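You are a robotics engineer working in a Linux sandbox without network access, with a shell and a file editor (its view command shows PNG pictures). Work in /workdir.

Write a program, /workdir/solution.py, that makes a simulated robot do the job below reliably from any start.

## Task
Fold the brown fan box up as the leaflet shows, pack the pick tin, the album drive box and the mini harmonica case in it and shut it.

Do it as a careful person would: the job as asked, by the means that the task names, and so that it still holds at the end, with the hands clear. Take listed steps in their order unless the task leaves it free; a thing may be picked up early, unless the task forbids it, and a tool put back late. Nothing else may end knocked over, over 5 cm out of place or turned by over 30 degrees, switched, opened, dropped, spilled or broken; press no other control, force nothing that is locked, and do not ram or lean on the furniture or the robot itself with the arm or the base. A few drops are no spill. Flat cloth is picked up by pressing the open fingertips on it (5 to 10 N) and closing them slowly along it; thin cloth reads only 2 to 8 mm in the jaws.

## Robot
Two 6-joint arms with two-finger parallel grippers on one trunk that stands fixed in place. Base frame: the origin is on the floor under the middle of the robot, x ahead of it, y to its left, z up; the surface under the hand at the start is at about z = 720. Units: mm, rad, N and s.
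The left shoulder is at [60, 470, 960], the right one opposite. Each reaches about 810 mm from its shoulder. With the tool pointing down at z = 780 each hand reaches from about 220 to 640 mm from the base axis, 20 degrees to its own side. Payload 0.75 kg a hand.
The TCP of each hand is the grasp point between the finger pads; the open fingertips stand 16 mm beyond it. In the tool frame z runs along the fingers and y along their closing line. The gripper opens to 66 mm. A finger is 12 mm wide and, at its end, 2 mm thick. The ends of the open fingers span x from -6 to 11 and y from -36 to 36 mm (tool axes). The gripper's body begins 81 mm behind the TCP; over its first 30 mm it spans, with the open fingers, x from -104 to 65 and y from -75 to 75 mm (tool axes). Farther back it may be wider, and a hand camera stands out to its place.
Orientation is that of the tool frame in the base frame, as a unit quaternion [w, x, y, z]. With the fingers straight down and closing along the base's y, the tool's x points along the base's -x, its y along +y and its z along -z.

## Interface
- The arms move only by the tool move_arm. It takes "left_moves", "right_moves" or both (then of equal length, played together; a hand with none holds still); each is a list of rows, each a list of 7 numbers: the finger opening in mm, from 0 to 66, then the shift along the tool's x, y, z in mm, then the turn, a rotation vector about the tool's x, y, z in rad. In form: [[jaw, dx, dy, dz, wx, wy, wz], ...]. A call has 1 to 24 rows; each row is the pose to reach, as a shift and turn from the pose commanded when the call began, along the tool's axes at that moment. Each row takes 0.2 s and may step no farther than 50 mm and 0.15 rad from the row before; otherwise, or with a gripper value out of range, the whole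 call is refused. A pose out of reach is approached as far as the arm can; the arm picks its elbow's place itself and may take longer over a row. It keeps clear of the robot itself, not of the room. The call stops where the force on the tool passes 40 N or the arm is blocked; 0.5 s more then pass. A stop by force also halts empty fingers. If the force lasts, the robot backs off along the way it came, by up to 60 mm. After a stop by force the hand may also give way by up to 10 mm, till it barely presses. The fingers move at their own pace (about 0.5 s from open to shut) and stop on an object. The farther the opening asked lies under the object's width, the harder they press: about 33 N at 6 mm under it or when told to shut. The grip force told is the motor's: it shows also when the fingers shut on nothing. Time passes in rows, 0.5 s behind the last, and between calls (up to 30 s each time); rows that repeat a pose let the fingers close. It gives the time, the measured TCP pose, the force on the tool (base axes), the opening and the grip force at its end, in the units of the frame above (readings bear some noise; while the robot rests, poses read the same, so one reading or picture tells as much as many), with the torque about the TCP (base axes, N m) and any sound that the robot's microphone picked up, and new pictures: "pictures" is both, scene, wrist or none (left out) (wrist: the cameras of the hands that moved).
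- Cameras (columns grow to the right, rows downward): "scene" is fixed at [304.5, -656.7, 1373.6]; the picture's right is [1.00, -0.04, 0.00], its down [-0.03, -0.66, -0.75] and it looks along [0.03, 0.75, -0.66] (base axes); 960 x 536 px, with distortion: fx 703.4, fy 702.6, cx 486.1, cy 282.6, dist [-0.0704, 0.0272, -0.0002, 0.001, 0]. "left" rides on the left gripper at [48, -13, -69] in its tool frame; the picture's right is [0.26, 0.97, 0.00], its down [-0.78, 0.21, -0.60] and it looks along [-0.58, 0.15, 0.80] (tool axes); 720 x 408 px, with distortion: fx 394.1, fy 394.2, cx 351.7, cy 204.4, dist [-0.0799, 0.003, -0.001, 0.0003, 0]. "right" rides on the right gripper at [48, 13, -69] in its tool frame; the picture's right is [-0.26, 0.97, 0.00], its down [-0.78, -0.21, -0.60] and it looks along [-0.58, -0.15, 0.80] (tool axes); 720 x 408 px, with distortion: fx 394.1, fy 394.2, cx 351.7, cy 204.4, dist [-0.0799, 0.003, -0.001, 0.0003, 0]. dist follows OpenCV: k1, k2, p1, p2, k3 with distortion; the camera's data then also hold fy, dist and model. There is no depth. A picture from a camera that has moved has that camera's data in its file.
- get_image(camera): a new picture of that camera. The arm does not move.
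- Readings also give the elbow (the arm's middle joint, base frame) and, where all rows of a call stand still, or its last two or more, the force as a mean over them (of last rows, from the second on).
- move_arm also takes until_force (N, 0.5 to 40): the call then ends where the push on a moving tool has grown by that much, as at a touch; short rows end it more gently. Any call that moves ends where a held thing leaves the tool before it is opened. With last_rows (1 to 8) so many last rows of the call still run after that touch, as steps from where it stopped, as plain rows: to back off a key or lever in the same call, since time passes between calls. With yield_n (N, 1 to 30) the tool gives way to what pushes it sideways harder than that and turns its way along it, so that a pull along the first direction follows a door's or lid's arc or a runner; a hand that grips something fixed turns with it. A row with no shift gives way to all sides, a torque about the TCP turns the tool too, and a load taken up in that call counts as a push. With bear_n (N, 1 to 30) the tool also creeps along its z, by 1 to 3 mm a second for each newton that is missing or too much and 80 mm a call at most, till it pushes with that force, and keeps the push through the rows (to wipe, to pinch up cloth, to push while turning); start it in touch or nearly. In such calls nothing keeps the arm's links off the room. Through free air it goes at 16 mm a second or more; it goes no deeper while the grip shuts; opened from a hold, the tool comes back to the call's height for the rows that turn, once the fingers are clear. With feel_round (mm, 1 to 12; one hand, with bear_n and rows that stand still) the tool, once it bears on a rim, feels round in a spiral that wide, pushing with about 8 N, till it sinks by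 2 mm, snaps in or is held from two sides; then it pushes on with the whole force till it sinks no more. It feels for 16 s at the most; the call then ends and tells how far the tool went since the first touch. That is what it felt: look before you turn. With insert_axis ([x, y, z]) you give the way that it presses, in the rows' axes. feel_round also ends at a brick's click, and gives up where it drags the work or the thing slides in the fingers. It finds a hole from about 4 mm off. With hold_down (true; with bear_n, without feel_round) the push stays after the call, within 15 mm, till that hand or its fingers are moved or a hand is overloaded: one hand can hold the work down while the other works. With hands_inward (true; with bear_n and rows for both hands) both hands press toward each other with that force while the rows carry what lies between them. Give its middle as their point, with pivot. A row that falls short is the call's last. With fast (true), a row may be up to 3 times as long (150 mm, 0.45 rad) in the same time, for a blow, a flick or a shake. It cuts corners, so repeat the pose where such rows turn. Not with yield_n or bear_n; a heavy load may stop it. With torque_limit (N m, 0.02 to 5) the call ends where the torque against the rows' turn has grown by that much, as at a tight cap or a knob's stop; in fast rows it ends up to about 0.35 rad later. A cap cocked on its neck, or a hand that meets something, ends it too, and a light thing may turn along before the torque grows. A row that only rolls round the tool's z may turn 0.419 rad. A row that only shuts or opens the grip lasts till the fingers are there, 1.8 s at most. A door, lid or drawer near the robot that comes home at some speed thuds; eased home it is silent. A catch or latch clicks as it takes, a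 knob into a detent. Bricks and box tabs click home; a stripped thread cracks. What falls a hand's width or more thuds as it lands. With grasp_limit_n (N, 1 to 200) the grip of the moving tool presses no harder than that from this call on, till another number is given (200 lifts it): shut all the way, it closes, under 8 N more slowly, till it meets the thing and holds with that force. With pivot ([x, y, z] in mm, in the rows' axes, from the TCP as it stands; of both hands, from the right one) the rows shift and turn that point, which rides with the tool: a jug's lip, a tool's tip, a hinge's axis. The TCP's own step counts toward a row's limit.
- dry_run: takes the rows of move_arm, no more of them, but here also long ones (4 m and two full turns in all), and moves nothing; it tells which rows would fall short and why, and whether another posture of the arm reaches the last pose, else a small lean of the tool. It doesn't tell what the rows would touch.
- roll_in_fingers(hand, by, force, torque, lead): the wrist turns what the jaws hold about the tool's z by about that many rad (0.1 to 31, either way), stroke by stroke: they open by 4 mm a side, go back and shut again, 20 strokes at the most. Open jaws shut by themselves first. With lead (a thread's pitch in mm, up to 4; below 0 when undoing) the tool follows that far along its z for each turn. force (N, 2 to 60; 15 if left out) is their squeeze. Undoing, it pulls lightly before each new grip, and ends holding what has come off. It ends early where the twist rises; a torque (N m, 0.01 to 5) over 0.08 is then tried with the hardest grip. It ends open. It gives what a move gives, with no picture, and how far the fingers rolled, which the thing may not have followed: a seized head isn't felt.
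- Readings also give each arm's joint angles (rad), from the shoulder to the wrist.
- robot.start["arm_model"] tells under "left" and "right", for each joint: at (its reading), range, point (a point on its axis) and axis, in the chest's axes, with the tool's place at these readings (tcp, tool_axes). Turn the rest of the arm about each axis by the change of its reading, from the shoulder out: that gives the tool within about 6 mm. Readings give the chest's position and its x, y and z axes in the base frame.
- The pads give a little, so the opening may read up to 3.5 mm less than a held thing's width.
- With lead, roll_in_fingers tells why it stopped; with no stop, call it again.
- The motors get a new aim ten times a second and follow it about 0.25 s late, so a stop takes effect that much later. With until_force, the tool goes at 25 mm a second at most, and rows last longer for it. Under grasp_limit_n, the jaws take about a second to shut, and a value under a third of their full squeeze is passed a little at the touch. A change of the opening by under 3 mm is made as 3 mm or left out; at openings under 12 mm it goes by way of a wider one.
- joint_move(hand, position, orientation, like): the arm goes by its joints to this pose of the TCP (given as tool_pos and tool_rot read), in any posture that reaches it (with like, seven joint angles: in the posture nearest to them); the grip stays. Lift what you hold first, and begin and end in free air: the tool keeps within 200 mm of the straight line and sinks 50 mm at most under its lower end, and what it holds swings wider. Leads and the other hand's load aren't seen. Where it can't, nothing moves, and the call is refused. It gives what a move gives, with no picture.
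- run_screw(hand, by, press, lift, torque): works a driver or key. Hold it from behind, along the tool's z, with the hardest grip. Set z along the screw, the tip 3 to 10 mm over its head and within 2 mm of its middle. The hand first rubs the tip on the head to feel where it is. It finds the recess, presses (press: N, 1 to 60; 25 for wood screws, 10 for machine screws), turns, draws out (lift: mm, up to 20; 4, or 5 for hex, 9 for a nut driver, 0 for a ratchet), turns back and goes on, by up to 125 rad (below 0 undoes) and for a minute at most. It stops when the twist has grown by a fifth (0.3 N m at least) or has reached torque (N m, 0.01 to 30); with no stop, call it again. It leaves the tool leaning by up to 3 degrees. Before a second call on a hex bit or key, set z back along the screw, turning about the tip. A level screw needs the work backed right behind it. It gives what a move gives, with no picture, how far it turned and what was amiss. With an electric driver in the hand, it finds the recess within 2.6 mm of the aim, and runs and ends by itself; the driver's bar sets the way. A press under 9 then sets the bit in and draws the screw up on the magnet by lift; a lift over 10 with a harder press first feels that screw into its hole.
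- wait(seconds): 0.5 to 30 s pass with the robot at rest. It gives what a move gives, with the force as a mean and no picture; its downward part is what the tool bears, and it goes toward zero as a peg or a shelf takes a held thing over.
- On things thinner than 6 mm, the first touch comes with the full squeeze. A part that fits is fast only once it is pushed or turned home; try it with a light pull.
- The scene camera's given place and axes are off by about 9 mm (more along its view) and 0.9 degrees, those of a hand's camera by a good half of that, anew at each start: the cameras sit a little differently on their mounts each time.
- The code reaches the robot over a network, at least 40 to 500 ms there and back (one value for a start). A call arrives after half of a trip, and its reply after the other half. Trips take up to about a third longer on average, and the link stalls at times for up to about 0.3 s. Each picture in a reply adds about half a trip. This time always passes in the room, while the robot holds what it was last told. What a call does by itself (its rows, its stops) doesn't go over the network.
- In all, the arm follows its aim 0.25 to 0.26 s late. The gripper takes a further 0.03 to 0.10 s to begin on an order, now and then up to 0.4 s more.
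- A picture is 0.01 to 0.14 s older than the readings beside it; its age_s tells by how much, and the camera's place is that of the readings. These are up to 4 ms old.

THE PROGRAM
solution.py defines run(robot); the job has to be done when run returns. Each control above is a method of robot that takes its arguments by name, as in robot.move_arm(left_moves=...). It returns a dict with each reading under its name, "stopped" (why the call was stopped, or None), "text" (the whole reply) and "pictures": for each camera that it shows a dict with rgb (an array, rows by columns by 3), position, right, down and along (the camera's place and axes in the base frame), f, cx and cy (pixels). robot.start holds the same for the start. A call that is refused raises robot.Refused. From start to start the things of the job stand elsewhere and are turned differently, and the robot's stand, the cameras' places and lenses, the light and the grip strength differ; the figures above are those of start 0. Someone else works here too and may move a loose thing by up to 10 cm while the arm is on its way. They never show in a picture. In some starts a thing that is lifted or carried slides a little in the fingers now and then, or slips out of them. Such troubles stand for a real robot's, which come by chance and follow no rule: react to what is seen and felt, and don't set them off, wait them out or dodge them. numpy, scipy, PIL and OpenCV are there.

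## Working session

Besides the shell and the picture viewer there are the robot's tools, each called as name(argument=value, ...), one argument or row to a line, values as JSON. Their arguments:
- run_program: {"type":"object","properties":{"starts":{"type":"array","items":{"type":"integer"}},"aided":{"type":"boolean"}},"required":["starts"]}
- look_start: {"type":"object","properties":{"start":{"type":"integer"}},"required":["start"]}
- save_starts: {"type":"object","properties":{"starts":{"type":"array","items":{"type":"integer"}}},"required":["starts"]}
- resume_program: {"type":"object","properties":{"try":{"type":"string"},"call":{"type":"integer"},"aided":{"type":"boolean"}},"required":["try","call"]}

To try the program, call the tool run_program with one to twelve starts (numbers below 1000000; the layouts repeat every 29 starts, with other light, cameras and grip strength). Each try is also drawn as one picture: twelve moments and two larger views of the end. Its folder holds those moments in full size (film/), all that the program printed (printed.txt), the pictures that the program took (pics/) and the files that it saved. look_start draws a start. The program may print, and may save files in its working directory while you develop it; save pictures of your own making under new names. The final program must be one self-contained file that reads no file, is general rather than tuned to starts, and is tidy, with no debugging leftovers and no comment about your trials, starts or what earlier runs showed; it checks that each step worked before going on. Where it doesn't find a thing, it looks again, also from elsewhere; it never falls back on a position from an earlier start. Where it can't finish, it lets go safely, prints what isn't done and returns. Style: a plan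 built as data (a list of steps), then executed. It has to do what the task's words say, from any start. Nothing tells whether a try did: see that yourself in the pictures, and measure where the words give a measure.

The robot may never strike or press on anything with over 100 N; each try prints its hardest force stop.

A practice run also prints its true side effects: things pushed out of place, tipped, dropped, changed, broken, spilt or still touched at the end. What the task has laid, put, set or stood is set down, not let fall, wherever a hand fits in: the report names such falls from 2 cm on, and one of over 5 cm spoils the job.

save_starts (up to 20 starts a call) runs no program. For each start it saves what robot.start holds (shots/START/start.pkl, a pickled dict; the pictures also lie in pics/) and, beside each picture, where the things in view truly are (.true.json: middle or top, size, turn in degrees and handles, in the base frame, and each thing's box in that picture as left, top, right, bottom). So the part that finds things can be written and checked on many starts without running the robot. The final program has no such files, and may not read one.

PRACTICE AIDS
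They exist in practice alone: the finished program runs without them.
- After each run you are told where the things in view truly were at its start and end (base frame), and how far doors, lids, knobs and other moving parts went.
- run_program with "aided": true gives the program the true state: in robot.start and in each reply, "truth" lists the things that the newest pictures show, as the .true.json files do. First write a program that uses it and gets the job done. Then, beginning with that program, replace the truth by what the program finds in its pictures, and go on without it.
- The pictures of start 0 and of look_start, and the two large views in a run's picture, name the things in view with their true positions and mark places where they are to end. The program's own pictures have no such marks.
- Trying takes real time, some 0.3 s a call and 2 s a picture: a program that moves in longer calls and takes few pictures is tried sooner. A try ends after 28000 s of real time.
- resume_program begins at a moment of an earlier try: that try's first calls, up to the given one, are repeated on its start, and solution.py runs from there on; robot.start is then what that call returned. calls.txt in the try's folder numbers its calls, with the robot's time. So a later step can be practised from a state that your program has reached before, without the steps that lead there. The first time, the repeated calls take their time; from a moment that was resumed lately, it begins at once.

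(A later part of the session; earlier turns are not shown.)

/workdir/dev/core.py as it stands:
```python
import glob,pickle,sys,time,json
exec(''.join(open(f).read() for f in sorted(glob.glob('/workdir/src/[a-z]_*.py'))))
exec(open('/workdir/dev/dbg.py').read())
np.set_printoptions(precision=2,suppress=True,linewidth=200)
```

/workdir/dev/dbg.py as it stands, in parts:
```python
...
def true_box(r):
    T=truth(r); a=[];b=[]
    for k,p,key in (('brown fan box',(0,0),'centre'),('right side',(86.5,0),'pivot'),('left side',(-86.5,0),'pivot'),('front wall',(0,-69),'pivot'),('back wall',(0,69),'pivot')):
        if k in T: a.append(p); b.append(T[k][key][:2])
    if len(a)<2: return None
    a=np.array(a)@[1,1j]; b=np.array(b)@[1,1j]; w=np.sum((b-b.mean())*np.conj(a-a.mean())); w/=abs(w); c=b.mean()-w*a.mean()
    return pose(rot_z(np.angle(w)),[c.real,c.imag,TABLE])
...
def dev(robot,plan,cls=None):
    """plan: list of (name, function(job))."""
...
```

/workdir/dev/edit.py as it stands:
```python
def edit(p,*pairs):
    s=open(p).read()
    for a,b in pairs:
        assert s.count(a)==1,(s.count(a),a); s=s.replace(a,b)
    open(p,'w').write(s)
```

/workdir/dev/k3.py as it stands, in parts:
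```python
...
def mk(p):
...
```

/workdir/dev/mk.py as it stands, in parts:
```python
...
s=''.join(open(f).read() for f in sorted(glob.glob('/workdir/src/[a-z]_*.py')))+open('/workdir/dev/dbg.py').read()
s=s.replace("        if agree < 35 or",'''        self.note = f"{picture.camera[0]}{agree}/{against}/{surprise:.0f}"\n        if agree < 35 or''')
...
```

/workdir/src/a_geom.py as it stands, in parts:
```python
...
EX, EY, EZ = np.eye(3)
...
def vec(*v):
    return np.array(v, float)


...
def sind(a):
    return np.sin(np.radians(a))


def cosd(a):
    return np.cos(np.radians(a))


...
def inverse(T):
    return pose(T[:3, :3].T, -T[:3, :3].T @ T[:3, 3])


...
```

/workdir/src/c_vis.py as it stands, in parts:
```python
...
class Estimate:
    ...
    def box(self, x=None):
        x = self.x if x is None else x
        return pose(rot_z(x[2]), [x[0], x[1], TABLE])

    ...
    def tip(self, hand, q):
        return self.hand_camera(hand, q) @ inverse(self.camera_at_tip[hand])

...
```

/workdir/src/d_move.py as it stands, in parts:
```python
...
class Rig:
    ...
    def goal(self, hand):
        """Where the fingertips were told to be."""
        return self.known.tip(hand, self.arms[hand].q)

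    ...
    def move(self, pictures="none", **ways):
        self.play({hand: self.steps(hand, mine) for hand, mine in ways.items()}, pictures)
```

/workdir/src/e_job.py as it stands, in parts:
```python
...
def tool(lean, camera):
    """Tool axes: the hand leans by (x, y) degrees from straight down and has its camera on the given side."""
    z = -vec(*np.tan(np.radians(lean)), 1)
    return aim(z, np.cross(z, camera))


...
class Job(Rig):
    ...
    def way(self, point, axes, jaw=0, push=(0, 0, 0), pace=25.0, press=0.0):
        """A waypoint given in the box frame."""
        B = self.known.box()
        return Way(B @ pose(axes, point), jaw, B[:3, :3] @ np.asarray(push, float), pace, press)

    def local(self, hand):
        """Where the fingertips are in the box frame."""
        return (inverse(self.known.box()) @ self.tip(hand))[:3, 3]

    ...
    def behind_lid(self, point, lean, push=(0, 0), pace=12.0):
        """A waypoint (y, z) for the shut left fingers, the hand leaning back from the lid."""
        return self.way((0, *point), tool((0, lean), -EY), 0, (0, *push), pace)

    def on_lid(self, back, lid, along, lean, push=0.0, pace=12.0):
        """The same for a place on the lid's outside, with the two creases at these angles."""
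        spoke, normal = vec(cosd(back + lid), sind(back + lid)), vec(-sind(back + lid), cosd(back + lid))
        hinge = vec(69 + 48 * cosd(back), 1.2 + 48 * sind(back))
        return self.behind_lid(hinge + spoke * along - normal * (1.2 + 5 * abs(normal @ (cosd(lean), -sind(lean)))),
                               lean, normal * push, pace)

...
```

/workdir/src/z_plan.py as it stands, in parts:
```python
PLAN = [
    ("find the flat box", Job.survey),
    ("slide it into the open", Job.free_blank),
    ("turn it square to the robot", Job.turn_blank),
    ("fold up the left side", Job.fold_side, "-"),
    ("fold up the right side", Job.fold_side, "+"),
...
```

```bash
cd /workdir/dev; cat ro.py; cat lt.py; cat dbg.py; python ro.py 091 088 | head -80
```

```text
from core import *
import os
for f in sorted(sum([glob.glob(f'/workdir/runs/{a}*/log.pkl') for a in sys.argv[1:]],[])):
    d=os.path.dirname(f)
    try: S={k:pickle.loads(v)['n'] for k,v in pickle.load(open(d+'/states.pkl','rb')).items()}
    except Exception: continue
    if 'roll' not in S: continue
    L=pickle.load(open(f,'rb')); s=d.split('/')[-1]+' '; last=None
    for l in L:
        if not S.get('front',S['roll'])<l['n']<=S.get('lock',S['roll']+16) or 'right' not in l['hs'] or len(l['hs'])<2: continue
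        a=angles(l['r']); K=Estimate(); K.x,K.camera_at_tip=l['known']
        if not all(k in a for k in('front','top','inner')): continue
        T=inverse(K.box())@K.tip('right',read_joints(l['r'],'right')); p=T[:3,3]+T[:3,1]*np.sign(T[1,1])*l['r']['right_width']/2
        cur=f"{a['front']:.0f}/{a['top']:.0f}/{a['inner']:.0f}"+(f"@{p[1]:.0f},{p[2]:.0f}" if l['n']>S['roll'] and p[2]>12 and a['inner']<80 else '')
        if a['inner']>3 and cur!=last: s+=cur+' '
        last=cur
    print(s[:260])
from core import *
# lt.py RUN from to : fingertips (outer/inner) in the TRUE box frame
run=sys.argv[1]; a=int(sys.argv[2]); b=int(sys.argv[3]); seen={}
for l in pickle.load(open(glob.glob(f'/workdir/runs/{run}*/log.pkl')[0],'rb')):
    r=l['r']; an=angles(r); ch=' '.join(f'{SHORT[n]}={v:.0f}' for n,v in an.items() if abs(v-seen.get(n,0))>1.2); seen.update(an)
    if not a<=l['n']<=b: continue
    K=Estimate(); K.x,K.camera_at_tip=l['known']; s=f"{l['n']} {l['name'][:4]}"; TB=true_box(r)
    if TB is not None:
        D=inverse(K.box())@TB; s+=f" box{D[:2,3].round(1)} {np.degrees(yaw_of(D)):.1f} at{TB[:2,3].round()}"
    B=inverse(TB if TB is not None else K.box())
    for h in l['hs']:
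        T=B@K.tip(h,read_joints(r,h)); w=r[h+'_width']/2
        s+=f" | {h[0]} "+(f"{(T[:3,3]+T[:3,1]*w).round(1)} {(T[:3,3]-T[:3,1]*w).round(1)}" if w>3 else f"{T[:3,3].round(1)}")+f" F{np.round(B[:3,:3]@r[h+'_ft_force']).astype(int)}"
    print(s,ch,(r.get('stopped') or '')[:40])


import pickle,base64,zlib,traceback
np.set_printoptions(precision=1,suppress=True,linewidth=200)
NAMES={'right side':'side+','left side':'side-','front wall':'front','wall top':'top','inner wall':'inner','back wall':'back','lid':'lid','lid flap':'flap','right lid wing':'wing+','left lid wing':'wing-','right front ear':'front ear+','left front ear':'front ear-','right back ear':'back ear+','left back ear':'back ear-'}
SHORT={n:n.replace('front ear','fe').replace('back ear','be').replace('side','s').replace('wing','w') for n in NAMES.values()}
def truth(r):
    T={}
    for x in r.get('truth') or []: T.setdefault(x['name'].replace('brown fan box ',''),x)
    return T
def angles(r): return {NAMES[k]:v['now'] for k,v in truth(r).items() if k in NAMES}
def true_box(r):
    T=truth(r); a=[];b=[]
    for k,p,key in (('brown fan box',(0,0),'centre'),('right side',(86.5,0),'pivot'),('left side',(-86.5,0),'pivot'),('front wall',(0,-69),'pivot'),('back wall',(0,69),'pivot')):
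        if k in T: a.append(p); b.append(T[k][key][:2])
    if len(a)<2: return None
    a=np.array(a)@[1,1j]; b=np.array(b)@[1,1j]; w=np.sum((b-b.mean())*np.conj(a-a.mean())); w/=abs(w); c=b.mean()-w*a.mean()
    return pose(rot_z(np.angle(w)),[c.real,c.imag,TABLE])
class Tap:
    """Counts calls, prints what truly happened, keeps a log."""
    def __init__(s,robot,n=0): s.r=robot; s.start=robot.start; s.Refused=robot.Refused; s.n=n; s.job=None; s.log=[]; s.seen={}; s.quiet=False
    def __getattr__(s,name):
        def f(**k):
            r=getattr(s.r,name)(**k)
            if name=='dry_run': return r
            s.n+=1; g=s.job; hs=[h for h in HANDS if h+'_moves' in k or k.get('hand')==h]
            s.log.append(dict(n=s.n,name=name,hs=hs,r={a:b for a,b in r.items() if a!='pictures'},arms={h:dict(a.__dict__) for h,a in g.arms.items()},known=(g.known.x.copy(),g.known.camera_at_tip)))
            an=angles(r); ch=' '.join(f'{SHORT[n]}={v:.0f}' for n,v in an.items() if abs(v-s.seen.get(n,0))>1.2); s.seen.update({n:v for n,v in an.items() if abs(v-s.seen.get(n,0))>1.2})
            B=inverse(g.known.box()); out=''
            for h in hs:
                if h in getattr(g,'held',{}) and len(hs)>1: continue
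                a=B@g.known.tip(h,read_joints(r,h)); b=B@g.goal(h); out+=f" {h[0]} {a[:3,3].round().astype(int)} e{(a-b)[:3,3].round().astype(int)} F{np.round(B[:3,:3]@r[h+'_ft_force']).astype(int)} w{r[h+'_width']:.0f}"
            TB=true_box(r); d=''
            if TB is not None:
                D=B@TB; t=truth(r).get('brown fan box',{}).get('tilt',0)
                if np.abs(D[:2,3]).max()>9 or abs(yaw_of(D))>0.03 or t: d=f' box{D[:2,3].round().astype(int)} {np.degrees(yaw_of(D)):.0f}'+(f' tilt {t}' if t else '')
            for n,v in truth(r).items():
                if n in ITEMS or n=='merchandise tray' or n=='tour t-shirt' or 'leaflet' in n:
                    c=vec(*v['centre']); o=s.seen.setdefault('@'+n,c)
                    if np.abs(c-o).max()>2.5: s.seen['@'+n]=c; ch+=f" {n[:3]}->{(apply(inverse(TB),c) if TB is not None and n in ITEMS else c).round().astype(int)} y{v.get('yaw',0):.0f}"+(f" t{v['tilt']}" if v.get('tilt') else '')
            extra=[l for l in r.get('text','').split('\n') if any(w in l for w in('sound','hear','click','short','clear of','thud'))]
            if (name=='move_arm' and not s.quiet) or ch or extra or r.get('stopped'): print(f'{s.n}{out} | {ch}{d}',*extra,r.get('stopped') or '')
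            return r
        return f
def dev(robot,plan,cls=None):
    """plan: list of (name, function(job))."""
    st=pickle.loads(zlib.decompress(base64.b64decode(STATE)))
    if 'many' in st: st=min(st['many'],key=lambda o:np.abs(vec(*o['pos'])-robot.start['right_tool_pos']).sum()); print('room: from',st['run'])
    global RUN; RUN=st.get('run')
    tap=Tap(robot,st.get('n',0)); g=(cls or Job)(tap); tap.job=g; first=0
    if 'cal' in st:
        g.known.x,g.known.spread,g.known.camera_at_tip=st['cal']; tap.G=g.known.box()@inverse(true_box(robot.start))
    elif 'known' in st:
        g.known.__dict__.update(st['known']); g.__dict__.update(st['job']); tap.G=st['G']; tap.seen=st['seen']
        for h in HANDS: g.arms[h].__dict__.update(st['arms'][h])
        first=[p[0] for p in plan].index(st['step'])
    else: tap.G=np.eye(4)
    states={}; spy(g); tap.quiet=True
    import sys,io; out=sys.stdout; sys.stdout=buf=io.StringIO()
    def snap(name): states[name]=pickle.dumps(dict(n=tap.n,step=name,known=g.known.__dict__,arms={h:a.__dict__ for h,a in g.arms.items()},G=tap.G,seen=tap.seen,job={k:v for k,v in g.__dict__.items() if k not in('robot','reply','known','arms','last_seen')}))
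    try:
        for name,f in plan[first:]:
            snap(name); print('==',name,'@',tap.n); f(g)
        snap('end'); print('== end @',tap.n)
    except SystemExit: print('!! gave up')
    except Exception: print('!!',traceback.format_exc()[-500:].replace('\n','\n!! '))
    print(*[f'{SHORT[n]}={v:.0f}' for n,v in tap.seen.items() if n in SHORT])
    sys.stdout=out; open('full.txt','w').write(buf.getvalue()); L=buf.getvalue().split('\n')
    print('\n'.join([l[:170] for l in L if VERBOSE or l.startswith(('!!','room','== end')) or 'Error' in l or 'stopped' in l or 'thud' in l]+L[-2:-1]*(not VERBOSE)))
    pickle.dump(states,open('states.pkl','wb')); pickle.dump(KEPT,open('kept.pkl','wb')); pickle.dump(tap.log,open('log.pkl','wb'))
KEPT=[]; VERBOSE=False
def spy(g):
    """Print how each picture fits."""
    if hasattr(Estimate,"spied"): return
    see=Estimate.see; Estimate.spied=True
    def f(K,p,*a):
        KEPT.append(dict(locked=set(K.locked),x=K.x.copy(),spread=K.spread.copy(),tips=dict(K.camera_at_tip),pic={k:v for k,v in vars(p).items() if k not in('smooth','signs')},truth=g.reply.get('truth'),n=g.robot.n))
        K.note=p.camera[0]+'-'; ok=see(K,p,*a); TB=true_box(g.reply); d=''
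        if ok and TB is not None:
            D=inverse(TB)@K.box(); d=f' off{D[:2,3]} {np.degrees(yaw_of(D)):.1f}'
        if ok:
            an=angles(g.reply); d+=''.join(f' {SHORT[n]}={K.angle(n):.0f}±{K.doubt(n):.0f}({an[n]:.0f})' for n in an if abs(K.angle(n)-an[n])>max(3.5,K.doubt(n)*0.6))
        print('   see',K.note,'' if ok else 'NO',d); return ok
    Estimate.see=f
def cheat(g,picture=False):
    if picture or true_box(g.reply) is None: g.reply=g.robot.get_image(camera='scene')
    B=g.robot.G@true_box(g.reply); g.known.x[:3]=B[0,3],B[1,3],yaw_of(B)
    if picture: print('   box',B[:2,3],round(np.degrees(yaw_of(B)),1))
088_start22 12/9/23 56/3/13 89/1/13 44/1/12 83/2/14@-73,66 86/91/27@-52,44 90/99/39@-32,17 90/98/51 88/97/50 89/87/76 90/70/110 90/71/110 90/80/101 90/80/99 
088_start58 7/6/36 52/3/25 84/1/24 42/1/24 80/2/27@-71,67 84/76/52@-53,44 88/94/47@-33,17 89/97/58 88/96/56 89/84/81 90/71/109 90/80/100 90/80/99 
088_start59 12/11/23 57/4/12 88/3/12 44/3/12 85/4/13@-71,65 85/91/26@-52,43 90/99/38@-35,19 90/98/55 88/97/54 89/72/100 90/70/110 90/80/100 90/80/99 
088_start60 10/7/32 54/3/20 86/1/20 43/1/20 84/2/22@-73,66 86/84/41@-54,44 88/97/44@-33,16 89/98/58 89/97/56 89/76/91 89/78/90 90/70/110 90/71/109 90/80/101 90/80/99 
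088_start61 11/8/29 52/3/18 87/1/18 44/1/17 86/2/19@-71,66 84/84/38@-54,42 90/98/47@-40,17 89/97/37@-31,18 88/97/48 89/97/47 89/91/70 90/70/106 90/71/109 90/81/99 90/81/98 
088_start63 12/8/31 56/3/18 90/1/18 45/1/18 86/2/20@-72,66 86/85/37@-54,43 90/98/42@-34,16 90/98/56 88/96/55 89/78/88 89/80/88 90/70/110 90/71/109 90/80/100 90/80/99 
088_start64 11/9/24 53/3/13 85/1/13 43/1/13 84/3/15@-71,67 85/90/27@-53,45 90/99/38@-31,19 90/98/54 89/97/54 89/85/79 90/71/109 90/77/103 90/78/101 
088_start65 9/7/38 58/2/24 87/1/24 44/1/23 84/2/25@-71,65 84/79/49@-54,42 90/93/48@-34,16 88/97/51 89/84/80 90/70/110 90/79/102 90/80/99 
088_start68 10/7/31 53/3/20 83/1/20 41/1/19 82/3/24@-73,66 83/81/41@-55,43 90/97/39@-34,17 90/98/55 88/97/52 89/85/80 90/71/110 90/71/109 90/76/104 90/77/102 
088_start69 12/10/23 57/3/13 89/1/13 44/1/13 87/2/15@-72,66 86/91/28@-53,44 91/98/40@-33,19 90/98/59 89/97/59 89/75/92 89/76/91 90/71/110 90/71/109 90/82/98 90/82/97 
088_start70 11/11/22 56/5/12 82/4/12 41/4/12 83/5/14@-72,66 83/88/26@-54,44 90/99/38@-35,19 90/98/56 88/97/55 89/72/100 88/73/92 90/71/109 90/81/99 90/82/98 
091_start100 12/8/27 58/2/16 86/2/16 42/1/15 84/2/18@-71,68 83/84/34@-53,44 90/97/43@-34,16 90/98/54 89/97/52 89/92/70 90/71/109 90/72/109 90/80/101 90/80/99 
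091_start72 9/6/37 53/3/25 87/1/24 44/1/24 82/2/26@-72,66 83/75/52@-54,43 88/92/50@-35,16 88/90/60 88/90/59 89/71/95 89/72/94 90/70/110 90/78/102 90/78/101 
091_start73 9/7/39 54/3/24 87/1/24 44/1/24 85/2/26@-73,66 86/84/49@-55,41 90/95/47@-37,15 90/97/51 88/97/50 89/84/81 90/71/110 90/71/109 90/79/101 90/80/100 
091_start75 8/7/39 56/3/25 85/1/25 42/1/24 84/2/27@-73,65 85/80/52@-55,41 90/94/47@-36,17 89/97/58 88/96/55 89/86/78 90/71/110 90/71/109 90/81/100 90/81/98 
091_start76 10/7/36 54/3/22 88/2/22 44/1/22 84/2/23@-73,66 85/84/44@-56,43 90/98/44@-37,17 90/98/49 89/97/49 89/75/91 89/78/90 90/70/110 90/80/100 90/80/99 
091_start77 11/7/31 56/3/19 86/1/19 43/1/19 82/2/21@-74,66 84/82/40@-54,43 90/98/42@-35,18 90/98/56 88/97/55 89/91/71 90/70/110 90/71/109 90/81/100 90/81/98 
091_start78 11/8/32 55/3/19 87/1/19 43/1/18 85/2/20@-72,66 86/85/37@-54,44 90/98/42@-34,18 90/98/55 90/97/53 89/84/81 90/70/110 90/78/102 90/79/100 
091_start79 11/8/30 55/3/18 86/1/18 42/1/18 84/2/20@-73,66 85/86/36@-55,42 90/98/39@-35,17 90/98/56 88/97/54 89/83/83 90/70/110 90/71/109 90/79/101 90/80/100 
091_start80 11/10/27 54/3/14 88/1/14 44/1/14 84/2/15@-73,66 82/86/30@-55,45 90/99/39@-34,19 90/98/49 88/97/49 89/86/78 90/71/109 90/81/100 90/81/98 
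091_start81 7/5/40 50/3/28 86/1/28 43/1/28 80/2/30@-71,66 84/18/116 
091_start82 6/6/42 52/3/29 86/1/28 43/1/28 79/3/32@-71,66 85/20/116 
091_start84 9/6/33 52/3/21 85/1/21 42/1/21 81/2/23@-72,67 84/80/44@-53,45 90/98/44@-33,17 90/98/53 90/97/52 89/87/76 90/70/110 90/71/110 90/77/104 90/78/101 
```

```bash
cd /workdir/dev; cat core.py; cat li.py; for r in 81 82 72 80 100; do echo $r; sed -n '/== lip/,/== front/p' ../runs/091_start$r/full.txt | grep -v see | cut -c1-130; done
```

```text
import glob,pickle,sys,time,json
exec(''.join(open(f).read() for f in sorted(glob.glob('/workdir/src/[a-z]_*.py'))))
exec(open('/workdir/dev/dbg.py').read())
np.set_printoptions(precision=2,suppress=True,linewidth=200)
from core import *
import os
for f in sorted(sum([glob.glob(f'/workdir/runs/{a}*/log.pkl') for a in sys.argv[1:]],[])):
    d=os.path.dirname(f)
    try: S={k:pickle.loads(v)['n'] for k,v in pickle.load(open(d+'/states.pkl','rb')).items()}
    except Exception: continue
    if 'front' not in S: continue
    L=pickle.load(open(f,'rb')); s=d.split('/')[-1]+' '; k=0
    for l in L:
        if not S['front']<l['n']<=S.get('roll',S['front']+16) or 'right' not in l['hs'] or len(l['hs'])<2: continue
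        a=angles(l['r']); K=Estimate(); K.x,K.camera_at_tip=l['known']; k+=1
        if not all(k in a for k in('front','top','inner')) or k not in (2,3,5): continue
        T=inverse(K.box())@K.tip('right',read_joints(l['r'],'right')); p=T[:3,3]-T[:3,1]*np.sign(T[1,1])*l['r']['right_width']/2
        s+=f"| {a['front']:.0f}/{a['top']:.0f}/{a['inner']:.0f} @{p[1]:.0f},{p[2]:.0f} a{np.degrees(np.arctan2(p[2],-122-p[1])):.0f} r{np.hypot(p[2],-122-p[1]):.0f} "
    print(s[:260])
81
== lip @ 203
207 r [  -2 -133   19] e[-2 -3 -8] F[ -4 -20  -2] w66 | inner=10 top=10 
208 r [  -1 -130   25] e[-1 -3 -6] F[ -4 -20   0] w66 | inner=14 top=13 
209 r [  -1 -126   32] e[-1 -1 -2] F[ -6 -22   5] w66 | inner=22 top=14 
210 r [  -2 -107   49] e[-2 16 12] F[ -1 -11   7] w66 | inner=60 top=9 
211 r [   0 -146   37] e[ 0 -1  0] F[ 7  9 -4] w66 | inner=28 top=-0 
== front @ 211
82
== lip @ 206
210 r [  -2 -131   22] e[-2 -2 -5] F[ -3 -18  -1] w66 | inner=11 top=11 
211 r [  -2 -129   26] e[-2 -2 -5] F[ -3 -19  -1] w66 | inner=14 top=13 
212 r [  -2 -125   33] e[-2  0 -1] F[ -5 -21   5] w66 | inner=24 
213 r [  -3 -104   50] e[-3 18 13] F[-1 -7  6] w66 | inner=62 top=10 
214 r [  -1 -145   37] e[-1  0  0] F[ 5  7 -4] w66 | inner=28 top=-0 
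== front @ 214
72
== lip @ 241
245 r [  -3 -134   17] e[ -3  -3 -10] F[ -3 -19  -3] w66 | inner=8 top=8 
246 r [  -2 -132   24] e[-2 -4 -7] F[ -4 -21   0] w66 | inner=13 top=12 
247 r [  -1 -129   29] e[-1 -3 -5] F[ -5 -23   3] w66 | inner=18 top=14 
248 r [  -1 -118   41] e[-1  5  4] F[ -4 -17  12] w66 | inner=46 top=9 
249 r [   0 -145   37] e[0 1 0] F[ 6  9 -2] w66 | inner=23 top=-0 
== front @ 249
80
== lip @ 219
223 r [  -3 -133   20] e[-3 -2 -7] F[ -2 -17  -3] w66 | inner=10 top=10 
224 r [  -2 -131   25] e[-2 -3 -6] F[ -4 -20  -1] w66 | inner=13 top=12 
225 r [  -1 -127   31] e[-1 -1 -3] F[ -4 -21   4] w66 | inner=19 top=14 
226 r [  -2 -123   37] e[-2  1 -1] F[ -7 -24  12] w66 | inner=33 top=11 
227 r [   0 -144   36] e[0 2 0] F[ 5  9 -4] w66 | inner=12 top=-0 
== front @ 227
100
== lip @ 216
220 r [  -2 -134   13] e[ -2  -4 -15] F[  0 -17  -6] w66 | inner=2 top=3 front=3 
221 r [   0 -133   16] e[  0  -6 -14] F[ -3 -18  -3] w66 | inner=9 top=8 front=-0 
222 r [   1 -130   21] e[  1  -5 -13] F[ -3 -21   2] w66 | inner=11 top=10 
223 r [   2 -127   28] e[ 2 -4 -9] F[ -7 -27   7] w66 | inner=16 top=14 
224 r [   3 -126   30] e[  3  -6 -10] F[ -6 -26   8] w66 | inner=19 
225 r [   2 -120   37] e[ 2 -4 -6] F[ -5 -24  13] w66 | inner=36 top=10 
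226 r [   1 -146   36] e[ 1 -1  0] F[ 6 10 -5] w66 | inner=14 top=0 
== front @ 226
```

```bash
cd /workdir/dev; cat sh2.py; python sh2.py '091*' | cut -c1-250; sed -n '/== shut/,/== home/p' ../runs/091_start80/full.txt | cut -c1-150;  sed -n '/== shut/,/== home/p' ../runs/091_start84/full.txt | cut -c1-150 | head -40; cat k5.py
```

```text
from core import *
import os
u=lambda a:vec(cosd(a),sind(a))
def edge(a): return vec(69,1)+48*u(a['back'])+128.4*u(a['back']+a['lid'])+39.6*u(a['back']+a['lid']+a['flap'])
for f in sorted(glob.glob(f'/workdir/runs/{sys.argv[1]}/log.pkl')):
    d=os.path.dirname(f)
    try: S={k:pickle.loads(v)['n'] for k,v in pickle.load(open(d+'/states.pkl','rb')).items()}
    except Exception: continue
    if 'shut' not in S: continue
    L=[l for l in pickle.load(open(f,'rb')) if l['n']>S['shut']]
    for i,l in enumerate(L[:-2]):
        a=angles(l['r']); p=angles(L[i-1]['r'])
        if l['hs']==['right'] and L[i-1]['hs']==['right'] and L[i-2]['hs']==['left'] and L[i+1]['hs']==['left'] and l['name']=='move_arm' and 'flap' in a and a['flap']>60:
            K=Estimate(); K.x,K.camera_at_tip=l['known']; TB=true_box(l['r'])
            if TB is None or 'back' not in a or 'lid' not in a: continue
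            tip=lambda m,h,B:(inverse(B)@K.tip(h,read_joints(m['r'],h)))[1:3,3]
            T0=true_box(L[i-1]['r']); T00=true_box(L[0]['r']); off=(inverse(K.box())@T00)[1,3]; mv=(inverse(T00)@T0)[1,3]
            t0=tip(L[i-1],'right',K.box()); t=tip(l,'right',K.box())
            print(d[14:],f"off {off:.0f} mv {mv:.0f} pre tot {p['back']+p['lid']:.0f} flap {p['flap']:.0f} edge",edge(p).round(),'L',tip(L[i-2],'left',K.box()).round(),'R',t0.round(),'-> R',t.round(),'edge',edge(a).round(),'flap',round(a['flap']),f"mv {(inverse(T0)@TB)[1,3]:.0f}")
            break
091_start100 off -3 mv -3 pre tot 153 flap 47 edge [-83.  92.] L [-0. 82.] R [-85.  81.] -> R [-60.  54.] edge [-59.  71.] flap 97 mv -0
091_start72 off 0 mv -5 pre tot 154 flap 48 edge [-83.  91.] L [-1. 82.] R [-86.  80.] -> R [-61.  56.] edge [-60.  72.] flap 96 mv -1
091_start73 off -1 mv 0 pre tot 156 flap 52 edge [-84.  84.] L [-1. 82.] R [-88.  80.] -> R [-57.  57.] edge [-53.  66.] flap 106 mv -2
091_start75 off 2 mv 0 pre tot 155 flap 51 edge [-83.  86.] L [-1. 83.] R [-87.  80.] -> R [-58.  57.] edge [-55.  66.] flap 104 mv -1
091_start77 off 1 mv -2 pre tot 154 flap 48 edge [-84.  90.] L [-1. 82.] R [-87.  79.] -> R [-59.  55.] edge [-59.  71.] flap 97 mv -1
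091_start78 off 1 mv 0 pre tot 156 flap 45 edge [-85.  88.] L [-1. 82.] R [-86.  80.] -> R [-59.  55.] edge [-56.  66.] flap 102 mv -2
091_start79 off -3 mv -3 pre tot 154 flap 48 edge [-84.  90.] L [-1. 82.] R [-88.  79.] -> R [-59.  57.] edge [-58.  72.] flap 98 mv -2
091_start80 off -1 mv -3 pre tot 154 flap 50 edge [-83.  89.] L [-2. 83.] R [-87.  80.] -> R [-58.  56.] edge [-57.  70.] flap 101 mv -2
091_start84 off 5 mv -6 pre tot 151 flap 48 edge [-81.  98.] L [-1. 83.] R [-88.  80.] -> R [-61.  57.] edge [-65.  84.] flap 85 mv -2
== shut @ 404
408 l [ -3  66 151] e[-3 -3 -1] F[-4  4  1] w0 | lid=14 back=83 
409 l [ -4  18 105] e[-4 -3  0] F[-3  4  4] w0 | lid=40 back=90 be+=90 pic->[45  7 11] y-89 alb->[ 2  8 12] y-87 min->[-44  12  13] y-89 
410 l [-3 -2 83] e[-3  1 -4] F[-4  6  3] w0 | lid=64 
412 r [ -1 -58  56] e[-1 -3 -6] F[-4 -9 -2] w0 | lid=62 flap=101 pic->[44  7 11] y-89 alb->[ 1  8 12] y-87 min->[-44  11  13] y-89 
413 l [  0 -10  81] e[ 0 -3  4] F[-3  6 10] w0 | flap=121 lid=66 pic->[44  7 11] y-90 alb->[ 1  8 12] y-88 min->[-44  11  13] y-90 box[  5 -11] -1 
414 l [  0 -10  74] e[ 0 -1  3] F[-5  9 14] w0 | flap=127 lid=74 back=89 box[  6 -11] -1 
415 r [   0 -140  119] e[ 0  0 -1] F[ 5  3 -4] w0 | lid=82 back=86 flap=93 box[  6 -11] -1 
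416 l [  0   1 119] e[ 0  1 -1] F[ 4 -6 -4] w0 | lid=89 flap=90 box[  6 -11] -1 
   see r119/1/5   off[-4.2  2.6] 0.4 flap=86±2(90) w-=99±3(103)
== home @ 419
== shut @ 417
421 l [ -4  67 151] e[-4 -1 -2] F[-3  5  2] w0 | lid=13 
422 l [ -3  19 105] e[-3 -2  1] F[-3  4  5] w0 | lid=36 back=90 pic->[42  6 11] y91 alb->[ 1 10 12] y94 min->[-45   6  13] y92 
423 l [-3 -1 83] e[-3  1 -4] F[-4  7  2] w0 | lid=61 
425 r [ -1 -61  57] e[-1 -6 -5] F[ -1 -10  -1] w0 | lid=58 flap=85 pic->[43  7 11] y91 alb->[ 1 10 12] y95 min->[-45   6  13] y92 
426 l [ 2 -9 86] e[ 2 -2  8] F[-6 11 14] w0 | flap=104 pic->[43  7 11] y90 alb->[ 1 10 12] y93 min->[-45   6  13] y91 box[  3 -10] -0 
427 l [  3 -13  85] e[ 3 -4 14] F[-6 12 19] w0 | flap=111 pic->[43  6 11] y89 alb->[ 1 10 12] y93 min->[-46   7  13] y90 box[  4 -14] -1 
!! FAILED shut 427 the lid will not go down
428 r [ -2 -64  49] e[-1 -6 -6] F[ 0 -2 -3] w0 | lid=64 flap=102 back=88 box[  4 -14] -1 
429 r [  -1 -112  120] e[0 0 0] F[ 5  2 -4] w0 | lid=74 flap=29 be+=90 box[  4 -14] -1 
431 l [  2 -13  72] e[ 1 -1  0] F[-4  4  2] w0 | lid=72 box[  4 -13] -0 
432 l [  3  33 118] e[ 2  1 -2] F[ 4 -4 -5] w0 | lid=48 back=67 be+=88 box[  4 -14] -1 
433 l [ -1 452 322] e[-1  0  2] F[5 0 1] w0 | lid=40 box[  4 -14] -0 
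434 r [ 19  23 228] e[0 0 0] F[-5 -6 -1] w0 | be+=87 back=50 box[  4 -14] -1 
   see r138/2/5   off[ 0.4 -4.4] -0.5 flap=34±4(30) top=83±1(87) be+=82±4(87)
438 r [ -1 -67  24] e[-1 -2 -3] F[1 2 4] w9 | inner=93 
439 r [ -1 -66  25] e[-1 -1 -2] F[-4 -6  0] w9 |  pic->[43  7 13] y91 alb->[ 1  9 13] y95 min->[-45   6  14] y92 
   see r281/6/6   off[ 1.3 -3.8] -0.8 flap=35±4(30) top=83±1(87) be+=82±4(87)
447 l [-7 54 62] e[-7 -4 -1] F[-2  5  4] w0 | back=82 lid=50 be+=89 pic->[43  6 11] y92 alb->[ 1  9 12] y95 min->[-45   7  13] y93 
448 l [-1 -2 84] e[-1  1 -3] F[-4  7  2] w0 | lid=60 flap=30 back=90 
450 r [  2 -64  55] e[ 2 -9 -7] F[ -3 -14   0] w0 | flap=64 back=88 pic->[43  6 11] y92 alb->[ 1  8 12] y96 min->[-46   6  13] y94 box[ 5 -2] 2 
451 l [ 6 -5 88] e[ 6  2 11] F[-9 20 22] w0 | lid=56 flap=75 back=91 pic->[43  5 11] y91 alb->[ 1  9 12] y95 min->[-46   7  13] y92 
452 l [ 9 -9 89] e[ 9  0 18] F[-10  21  25] w0 | flap=80 pic->[42  6 11] y90 alb->[ 1  9 12] y94 min->[-46   6  13] y92 box[ 10 -11] -0 
!! FAILED shut 452 the lid will not go down
453 r [  5 -69  49] e[ 0 -3 -4] F[ 1 -1  4] w0 | flap=79 box[ 11 -11] -0 
454 r [   5 -120  123] e[1 0 3] F[ 5  4 -4] w0 | lid=75 flap=29 back=87 alb->[ 1  9 12] y94 box[  7 -12] -0 
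457 l [  2  34 120] e[0 0 0] F[ 4 -5 -4] w0 | lid=50 back=66 min->[-46   7  13] y92 box[  7 -13] 0 
458 l [  5 446 322] e[-1 -1  2] F[ 5 -2  1] w0 | lid=42 box[  8 -13] -0 
459 r [ 18  23 227] e[-1 -1 -1] F[-5 -7  0] w0 | be+=87 back=50 box[  7 -13] 0 
   see r170/5/5   off[ 1.2 -4.5] -0.7 lid=38±2(42) top=83±1(87) be+=82±4(87) back=54±2(50)
464 r [ -1 -66  26] e[-1 -1 -1] F[-5 -5  2] w9 |  pic->[43  6 12] y91 alb->[ 2 10 13] y95 min->[-45   7  14] y93 
465 r [  1 -65  27] e[1 0 0] F[-5 -5  2] w30 | top=86 back=49 
   see r290/7/10   off[ 1.2 -3.1] -1.0 top=83±1(86) be+=82±4(87)
470 r [ -1 -73  37] e[-1  0 -1] F[-2 -3  2] w6 |  pic->[43  5 11] y92 alb->[ 2 10 12] y96 min->[-45   7  13] y93 
472 l [-6 53 62] e[-6 -5 -2] F[-2  4  5] w0 | back=82 lid=53 be+=89 pic->[42  6 11] y92 alb->[ 1  9 12] y96 min->[-46   7  13] y93 
473 l [-2 -2 83] e[-2  1 -4] F[-2  6  3] w0 | lid=62 back=90 
475 r [  1 -63  55] e[ 1 -8 -7] F[ -3 -13  -1] w0 | lid=58 flap=73 pic->[43  6 11] y93 alb->[ 1 10 12] y97 min->[-45   7  13] y94 box[ 3 -1] 2 
476 l [ 6 -7 89] e[ 6  0 11] F[-6 17 20] w0 | lid=56 flap=86 pic->[43  4 11] y91 alb->[ 2  9 12] y95 min->[-45   7  13] y92 
!! FAILED shut 476 the lid will not go down
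477 r [  2 -67  49] e[ 0 -5 -5] F[ 0 -3  2] w0 | lid=60 flap=80 back=89 

SH=dict(zip([p[0] for p in PLAN],'survey free place s- s+ be- be+ fe- fe+ lip front roll lock w+ w- flap back tin album harm shut home clear'.split()))
def mk(p):
    def f(g):
        for k in range(4):
            try:
                p[1](g,*p[2:])
                if p[1] is Job.free_blank: print('room',g.low,g.high,g.ahead)
                return
            except Failed as e:
                print('!! FAILED',SH[p[0]],g.robot.n,e)
                try: g.recover()
                except Failed as e: print('!! recover failed',e)
        raise SystemExit
    return SH[p[0]],f
def run(robot): dev(robot,[mk(p) for p in PLAN[:UPTO and list(SH.values()).index(UPTO)+1]])

FIRST={'088_start60':69,'088_start65':69,'088_start58':60,'088_start64':60}
class J(Job):
    def set_lid_ajar(s):
        if not hasattr(s,'once'):
            s.once=1; s.robot.quiet=False; keep=s.lid_ajar; s.lid_ajar=FIRST.get(RUN,keep); Job.set_lid_ajar(s); s.lid_ajar=keep
        else: Job.set_lid_ajar(s)
def run(robot): dev(robot,[mk(p) for p in PLAN],J)
```

```bash
cd /workdir/dev; cat edit.py; head -8 k3.py >/dev/null; cat > k6_body.py <<'EOF'

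class J(Job):
    def before_flap(self, point, push=(0, 0), pace=8.0):
        return self.way((0, *point), tool((0, -P['lean']), -EX), 0, (0, *push), pace)
    def geo(s,tag):
        a=s.robot.seen; u=lambda a:vec(cosd(a),sind(a)); TB=true_box(s.reply); a=dict(a); a.update(angles(s.reply))
        h=vec(69,1)+48*u(a['back'])+128.4*u(a['back']+a['lid']); e=h+39.6*u(a['back']+a['lid']+a['flap'])
        D=(inverse(s.known.box())@TB)[1,3] if TB is not None else np.nan
        print('room',tag,f"box{D:.0f} tot {a['back']+a['lid']:.0f} flap {a['flap']:.0f} edge",e.round(),'R',s.local('right')[1:].round(),'L',s.local('left')[1:].round(),'eL',(s.tip('left')-s.goal('left'))[2,3].round(),'FL',np.round(s.reply['left_ft_force']))
    def set_lid_ajar(s):
        if not hasattr(s,'once'):
            s.once=1; keep=s.lid_ajar; s.lid_ajar=P['lid']; Job.set_lid_ajar(s); s.lid_ajar=keep
        else: Job.set_lid_ajar(s)
    def tuck_flap(self):
        self.move(right=[self.before_flap(point, pace=15) for point in P['pre']]); self.geo('pre')
        self.move(right=[self.before_flap(point, (force, 0), 5) for point, force in P['push']]); self.geo('push')
        _, y, z = self.local("right")
        for angles in ((69, 72, 72), (75, 77, 77)):
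            self.move(left=[self.on_lid(90, lid, 81, 42, 4, 4) for lid in angles]); self.geo('down')
            if (self.tip("left") - self.goal("left"))[2, 3] > 11:
                raise SystemExit
        self.move(right=[self.before_flap((-65, 64)), self.before_flap((-100, 82), pace=20), self.before_flap((-140, 120), pace=25)]); self.geo('out')
        self.move(left=[self.on_lid(90, lid, 81, 42, force, 4) for lid, force in ((81, 3), (85, 2), (85, 2), (85, 0))]
                  + [self.behind_lid((0, 120), 42, pace=25)]); self.geo('end')
        raise SystemExit
def run(robot): dev(robot,[mk(p) for p in PLAN],J)
EOF
cat > x6.sh <<'EOF'
#!/bin/bash
# x6.sh RUN "dict overrides"
cd /workdir/dev; { cat k3.py; echo "P=dict(lean=25,lid=64,pre=((-100,55),(-96,74),(-86,74)),push=(((-80,71),1),((-74,67),2),((-66,64),3),((-55,62),4),((-55,62),4))); P.update($2)"; cat k6_body.py; } > k6.py; cd ..; python dev/mk.py k6.py $1 shut
EOF
chmod +x x6.sh; ./x6.sh 091_start84 ""
```

```text
def edit(p,*pairs):
    s=open(p).read()
    for a,b in pairs:
        assert s.count(a)==1,(s.count(a),a); s=s.replace(a,b)
    open(p,'w').write(s)
resume 091_start84 call 417
```

resume_program(
  try="091_start84",
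  call=417,
  aided=true,
)

```text
start 84: the program ran to its end; ended at 808 s after 10 calls; force stops 0; side effects: fan box lid is still touched; fan box flap is still touched; picture: runs/092_start84/film.png
truly, at the start (base frame, mm): brown fan box middle [368.0, 176.0, 722.0], turned -153.0 degrees; pick tin middle [517.0, -233.0, 732.0], turned 79.0 degrees; brown fan box inside top [369.0, 175.0, 723.0], turned -153.0 degrees; album drive box middle [444.0, -225.0, 733.0], turned 84.0 degrees; mini harmonica case middle [374.0, -217.0, 734.0], turned 88.0 degrees; merchandise tray middle [446.0, -225.0, 725.0], turned 83.0 degrees; brown fan box right side middle [270.0, 125.0, 722.0], turned to -0.0 degrees (shut 90.0, open 0.0); brown fan box right back ear middle [313.0, 43.0, 722.0], turned to 0.2 degrees (shut 90.0, open 0.0); brown fan box back wall middle [411.0, 94.0, 722.0], turned to 0.2 degrees (shut 90.0, open 0.0); brown fan box right front ear middle [226.0, 210.0, 722.0], turned to -0.0 degrees (shut 90.0, open 0.0); brown fan box front wall middle [325.0, 259.0, 722.0], turned to 0.2 degrees (shut 90.0, open 0.0); brown fan box right lid wing middle [364.0, -33.0, 722.0], turned to -0.0 degrees (shut 90.0, open 0.0); brown fan box wall top middle [312.0, 283.0, 723.0], turned to 0.0 degrees (shut 90.0, open 0.0); brown fan box lid flap middle [490.0, -59.0, 722.0], turned to -0.0 degrees (shut 90.0, open 0.0); brown fan box inner wall middle [300.0, 307.0, 723.0], turned to 0.0 degrees (shut 90.0, open 0.0); brown fan box left side middle [466.0, 227.0, 722.0], turned to -0.0 degrees (shut 90.0, open 0.0)
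truly, at the end (base frame, mm): brown fan box middle [354.0, -57.0, 721.0], turned 1.0 degrees; pick tin middle [397.0, -50.0, 731.0], turned 92.0 degrees; brown fan box inside top [354.0, -56.0, 723.0], turned 1.0 degrees; album drive box middle [355.0, -47.0, 732.0], turned 95.0 degrees; mini harmonica case middle [309.0, -51.0, 733.0], turned 93.0 degrees; brown fan box lid middle [354.0, -46.0, 799.0], turned to 62.4 degrees (shut 90.0, open 0.0); brown fan box wall top middle [355.0, -123.0, 770.0], turned to 87.4 degrees (shut 90.0, open 0.0); brown fan box inner wall middle [355.0, -120.0, 746.0], turned to 91.7 degrees (shut 90.0, open 0.0); brown fan box front wall middle [355.0, -127.0, 746.0], turned to 89.4 degrees (shut 90.0, open 0.0); brown fan box lid flap middle [355.0, -108.0, 847.0], turned to -48.6 degrees (shut 90.0, open 0.0); brown fan box left front ear middle [298.0, -124.0, 746.0], turned to 89.6 degrees (shut 90.0, open 0.0); brown fan box left lid wing middle [276.0, -58.0, 784.0], turned to 102.9 degrees (shut 90.0, open 0.0); brown fan box back wall middle [353.0, 11.0, 746.0], turned to 90.6 degrees (shut 90.0, open 0.0); brown fan box right lid wing middle [432.0, -55.0, 784.0], turned to 103.0 degrees (shut 90.0, open 0.0); brown fan box left back ear middle [294.0, 7.0, 745.0], turned to 90.1 degrees (shut 90.0, open 0.0); brown fan box right back ear middle [412.0, 9.0, 745.0], turned to 90.1 degrees (shut 90.0, open 0.0)
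truly, parts that move: brown fan box right side turns from 90 (shut) to 0 (open) degrees: -0 at the start, -0 to 160.9 on the way, 90.1 at the end; brown fan box right back ear turns from 90 (shut) to 0 (open) degrees: 0.2 at the start, -78.6 to 154.7 on the way, 90.1 at the end; brown fan box back wall turns from 90 (shut) to 0 (open) degrees: 0.2 at the start, -1.1 to 90.6 on the way, 90.6 at the end; brown fan box right front ear turns from 90 (shut) to 0 (open) degrees: -0 at the start, -78.7 to 156.1 on the way, 89.6 at the end; brown fan box front wall turns from 90 (shut) to 0 (open) degrees: 0.2 at the start, -0.2 to 90.4 on the way, 89.4 at the end; brown fan box right lid wing turns from 90 (shut) to 0 (open) degrees: -0 at the start, -0.1 to 172 on the way, 103 at the end; brown fan box wall top turns from 90 (shut) to 0 (open) degrees: 0 at the start, -0.5 to 97.8 on the way, 87.4 at the end; brown fan box lid flap turns from 90 (shut) to 0 (open) degrees: -0 at the start, -48.6 to 100.5 on the way, -48.6 at the end
room: from 091_start84
room pre box-3 tot 149 flap -6 edge [-73. 139.] R [-89.  72.] L [-3. 86.] eL -1.0 FL [-2.  5.  4.]
room push box-3 tot 150 flap -38 edge [-57. 150.] R [-50.  63.] L [-3. 85.] eL -2.0 FL [-1.  3.  4.]
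room down box-5 tot 152 flap -46 edge [-56. 147.] R [-54.  59.] L [-7. 83.] eL 6.0 FL [-6. 13. 16.]
room down box-7 tot 153 flap -49 edge [-56. 146.] R [-56.  58.] L [-10.  82.] eL 11.0 FL [-6. 15. 21.]
!! gave up
s-=90 fe-=90 be-=90 s+=91 fe+=89 be+=86 inner=92 top=88 front=90 w+=103 w-=103 flap=-49 lid=62 back=90
```

```bash
cd /workdir/dev; python - <<'EOF'
from edit import edit
edit('k6_body.py',("tool((0, -P['lean']), -EX)","tool((0, -(P['lean'] if point[1]>56 else 40)), -EX)"))
EOF
./x6.sh 091_start84 ""
```

```text
resume 091_start84 call 417
```

resume_program(
  try="091_start84",
  call=417,
  aided=true,
)

```text
start 84: the program ran to its end; ended at 813 s after 12 calls; force stops 0; side effects: fan box lid is still touched; picture: runs/093_start84/film.png
truly, at the start (base frame, mm): brown fan box middle [368.0, 176.0, 722.0], turned -153.0 degrees; pick tin middle [517.0, -233.0, 732.0], turned 79.0 degrees; brown fan box inside top [369.0, 175.0, 723.0], turned -153.0 degrees; album drive box middle [444.0, -225.0, 733.0], turned 84.0 degrees; mini harmonica case middle [374.0, -217.0, 734.0], turned 88.0 degrees; merchandise tray middle [446.0, -225.0, 725.0], turned 83.0 degrees; brown fan box right side middle [270.0, 125.0, 722.0], turned to -0.0 degrees (shut 90.0, open 0.0); brown fan box right back ear middle [313.0, 43.0, 722.0], turned to 0.2 degrees (shut 90.0, open 0.0); brown fan box back wall middle [411.0, 94.0, 722.0], turned to 0.2 degrees (shut 90.0, open 0.0); brown fan box right front ear middle [226.0, 210.0, 722.0], turned to -0.0 degrees (shut 90.0, open 0.0); brown fan box front wall middle [325.0, 259.0, 722.0], turned to 0.2 degrees (shut 90.0, open 0.0); brown fan box right lid wing middle [364.0, -33.0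, 722.0], turned to -0.0 degrees (shut 90.0, open 0.0); brown fan box wall top middle [312.0, 283.0, 723.0], turned to 0.0 degrees (shut 90.0, open 0.0); brown fan box lid flap middle [490.0, -59.0, 722.0], turned to -0.0 degrees (shut 90.0, open 0.0); brown fan box inner wall middle [300.0, 307.0, 723.0], turned to 0.0 degrees (shut 90.0, open 0.0); brown fan box left side middle [466.0, 227.0, 722.0], turned to -0.0 degrees (shut 90.0, open 0.0)
truly, at the end (base frame, mm): brown fan box middle [354.0, -73.0, 721.0], turned 1.0 degrees; pick tin middle [396.0, -65.0, 731.0], turned 92.0 degrees; brown fan box inside top [354.0, -71.0, 723.0], turned 1.0 degrees; album drive box middle [355.0, -63.0, 732.0], turned 95.0 degrees; mini harmonica case middle [308.0, -67.0, 733.0], turned 93.0 degrees; brown fan box lid middle [353.0, -28.0, 820.0], turned to 50.8 degrees (shut 90.0, open 0.0); brown fan box lid flap middle [354.0, -84.0, 869.0], turned to 64.1 degrees (shut 90.0, open 0.0); brown fan box left lid wing middle [275.0, -45.0, 812.0], turned to 102.8 degrees (shut 90.0, open 0.0); brown fan box right lid wing middle [431.0, -43.0, 812.0], turned to 103.0 degrees (shut 90.0, open 0.0); brown fan box wall top middle [355.0, -139.0, 770.0], turned to 87.3 degrees (shut 90.0, open 0.0); brown fan box back wall middle [352.0, 3.0, 745.0], turned to 74.7 degrees (shut 90.0, open 0.0); brown fan box left back ear middle [293.0, -8.0, 746.0], turned to 89.9 degrees (shut 90.0, open 0.0); brown fan box front wall middle [355.0, -142.0, 746.0], turned to 89.4 degrees (shut 90.0, open 0.0); brown fan box right back ear middle [412.0, -5.0, 745.0], turned to 88.7 degrees (shut 90.0, open 0.0); brown fan box inner wall middle [355.0, -135.0, 746.0], turned to 91.8 degrees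 (shut 90.0, open 0.0); brown fan box left side middle [267.0, -74.0, 746.0], turned to 89.9 degrees (shut 90.0, open 0.0)
truly, parts that move: brown fan box right side turns from 90 (shut) to 0 (open) degrees: -0 at the start, -0 to 90.1 on the way, 90.1 at the end; brown fan box right back ear turns from 90 (shut) to 0 (open) degrees: 0.2 at the start, 0.2 to 90.1 on the way, 88.7 at the end; brown fan box back wall turns from 90 (shut) to 0 (open) degrees: 0.2 at the start, 0.2 to 90.5 on the way, 74.7 at the end; brown fan box right front ear turns from 90 (shut) to 0 (open) degrees: -0 at the start, -0 to -0 on the way, -0 at the end; brown fan box front wall turns from 90 (shut) to 0 (open) degrees: 0.2 at the start, 0.2 to 89.4 on the way, 89.4 at the end; brown fan box right lid wing turns from 90 (shut) to 0 (open) degrees: -0 at the start, -0 to 103 on the way, 103 at the end; brown fan box wall top turns from 90 (shut) to 0 (open) degrees: 0 at the start, 0 to 87.6 on the way, 87.3 at the end; brown fan box lid flap turns from 90 (shut) to 0 (open) degrees: -0 at the start, -0 to 118.9 on the way, 64.1 at the end
room: from 091_start84
room pre box-1 tot 151 flap 48 edge [-81.  98.] R [-88.  71.] L [-2. 84.] eL -3.0 FL [-3.  5.  2.]
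room push box-4 tot 148 flap 107 edge [-50.  80.] R [-58.  58.] L [-3. 86.] eL -1.0 FL [-5.  9.  8.]
room down box-6 tot 153 flap 119 edge [-44.  68.] R [-54.  58.] L [-8. 82.] eL 4.0 FL [-5. 10. 13.]
room down box-8 tot 154 flap 117 edge [-46.  65.] R [-57.  57.] L [-11.  80.] eL 10.0 FL [-6. 14. 18.]
room out box-8 tot 162 flap 93 edge [-62.  49.] R [-140.  120.] L [-10.  71.] eL 0.0 FL [-1.  5.  6.]
room end box-22 tot 126 flap 64 edge [-32. 145.] R [-140.  120.] L [  1. 119.] eL -1.0 FL [ 6. -7. -4.]
!! gave up
s-=90 fe-=90 be-=90 s+=91 fe+=89 be+=89 inner=92 top=88 front=90 w+=103 w-=103 flap=64 lid=51 back=75
```

```bash
cd /workdir; ls runs/093_start84 runs/093_start84/film runs/092_start84/film; python -c "
from PIL import Image
import glob
for f in sorted(glob.glob('runs/092_start84/film/*')): print(f,Image.open(f).size)
print(Image.open('runs/092_start84/film.png').size)"
```

```text
runs/092_start84/film:
00_0s.png
01_34s.png
02_59s.png
03_97s.png
04_139s.png
05_204s.png
06_254s.png
07_349s.png
08_487s.png
09_633s.png
10_704s.png
11_808s.png

runs/093_start84:
calls.txt
film
film.png
full.txt
kept.pkl
log.pkl
pics
printed.txt
solution.py
states.pkl

runs/093_start84/film:
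00_785s.png
01_785s.png
02_785s.png
03_785s.png
04_785s.png
05_785s.png
06_813s.png
07_813s.png
08_813s.png
09_813s.png
10_813s.png
11_813s.png
runs/092_start84/film/00_0s.png (640, 400)
runs/092_start84/film/01_34s.png (640, 400)
runs/092_start84/film/02_59s.png (640, 400)
runs/092_start84/film/03_97s.png (640, 400)
runs/092_start84/film/04_139s.png (640, 400)
runs/092_start84/film/05_204s.png (640, 400)
runs/092_start84/film/06_254s.png (640, 400)
runs/092_start84/film/07_349s.png (640, 400)
runs/092_start84/film/08_487s.png (640, 400)
runs/092_start84/film/09_633s.png (640, 400)
runs/092_start84/film/10_704s.png (640, 400)
runs/092_start84/film/11_808s.png (640, 400)
(1280, 1000)
```

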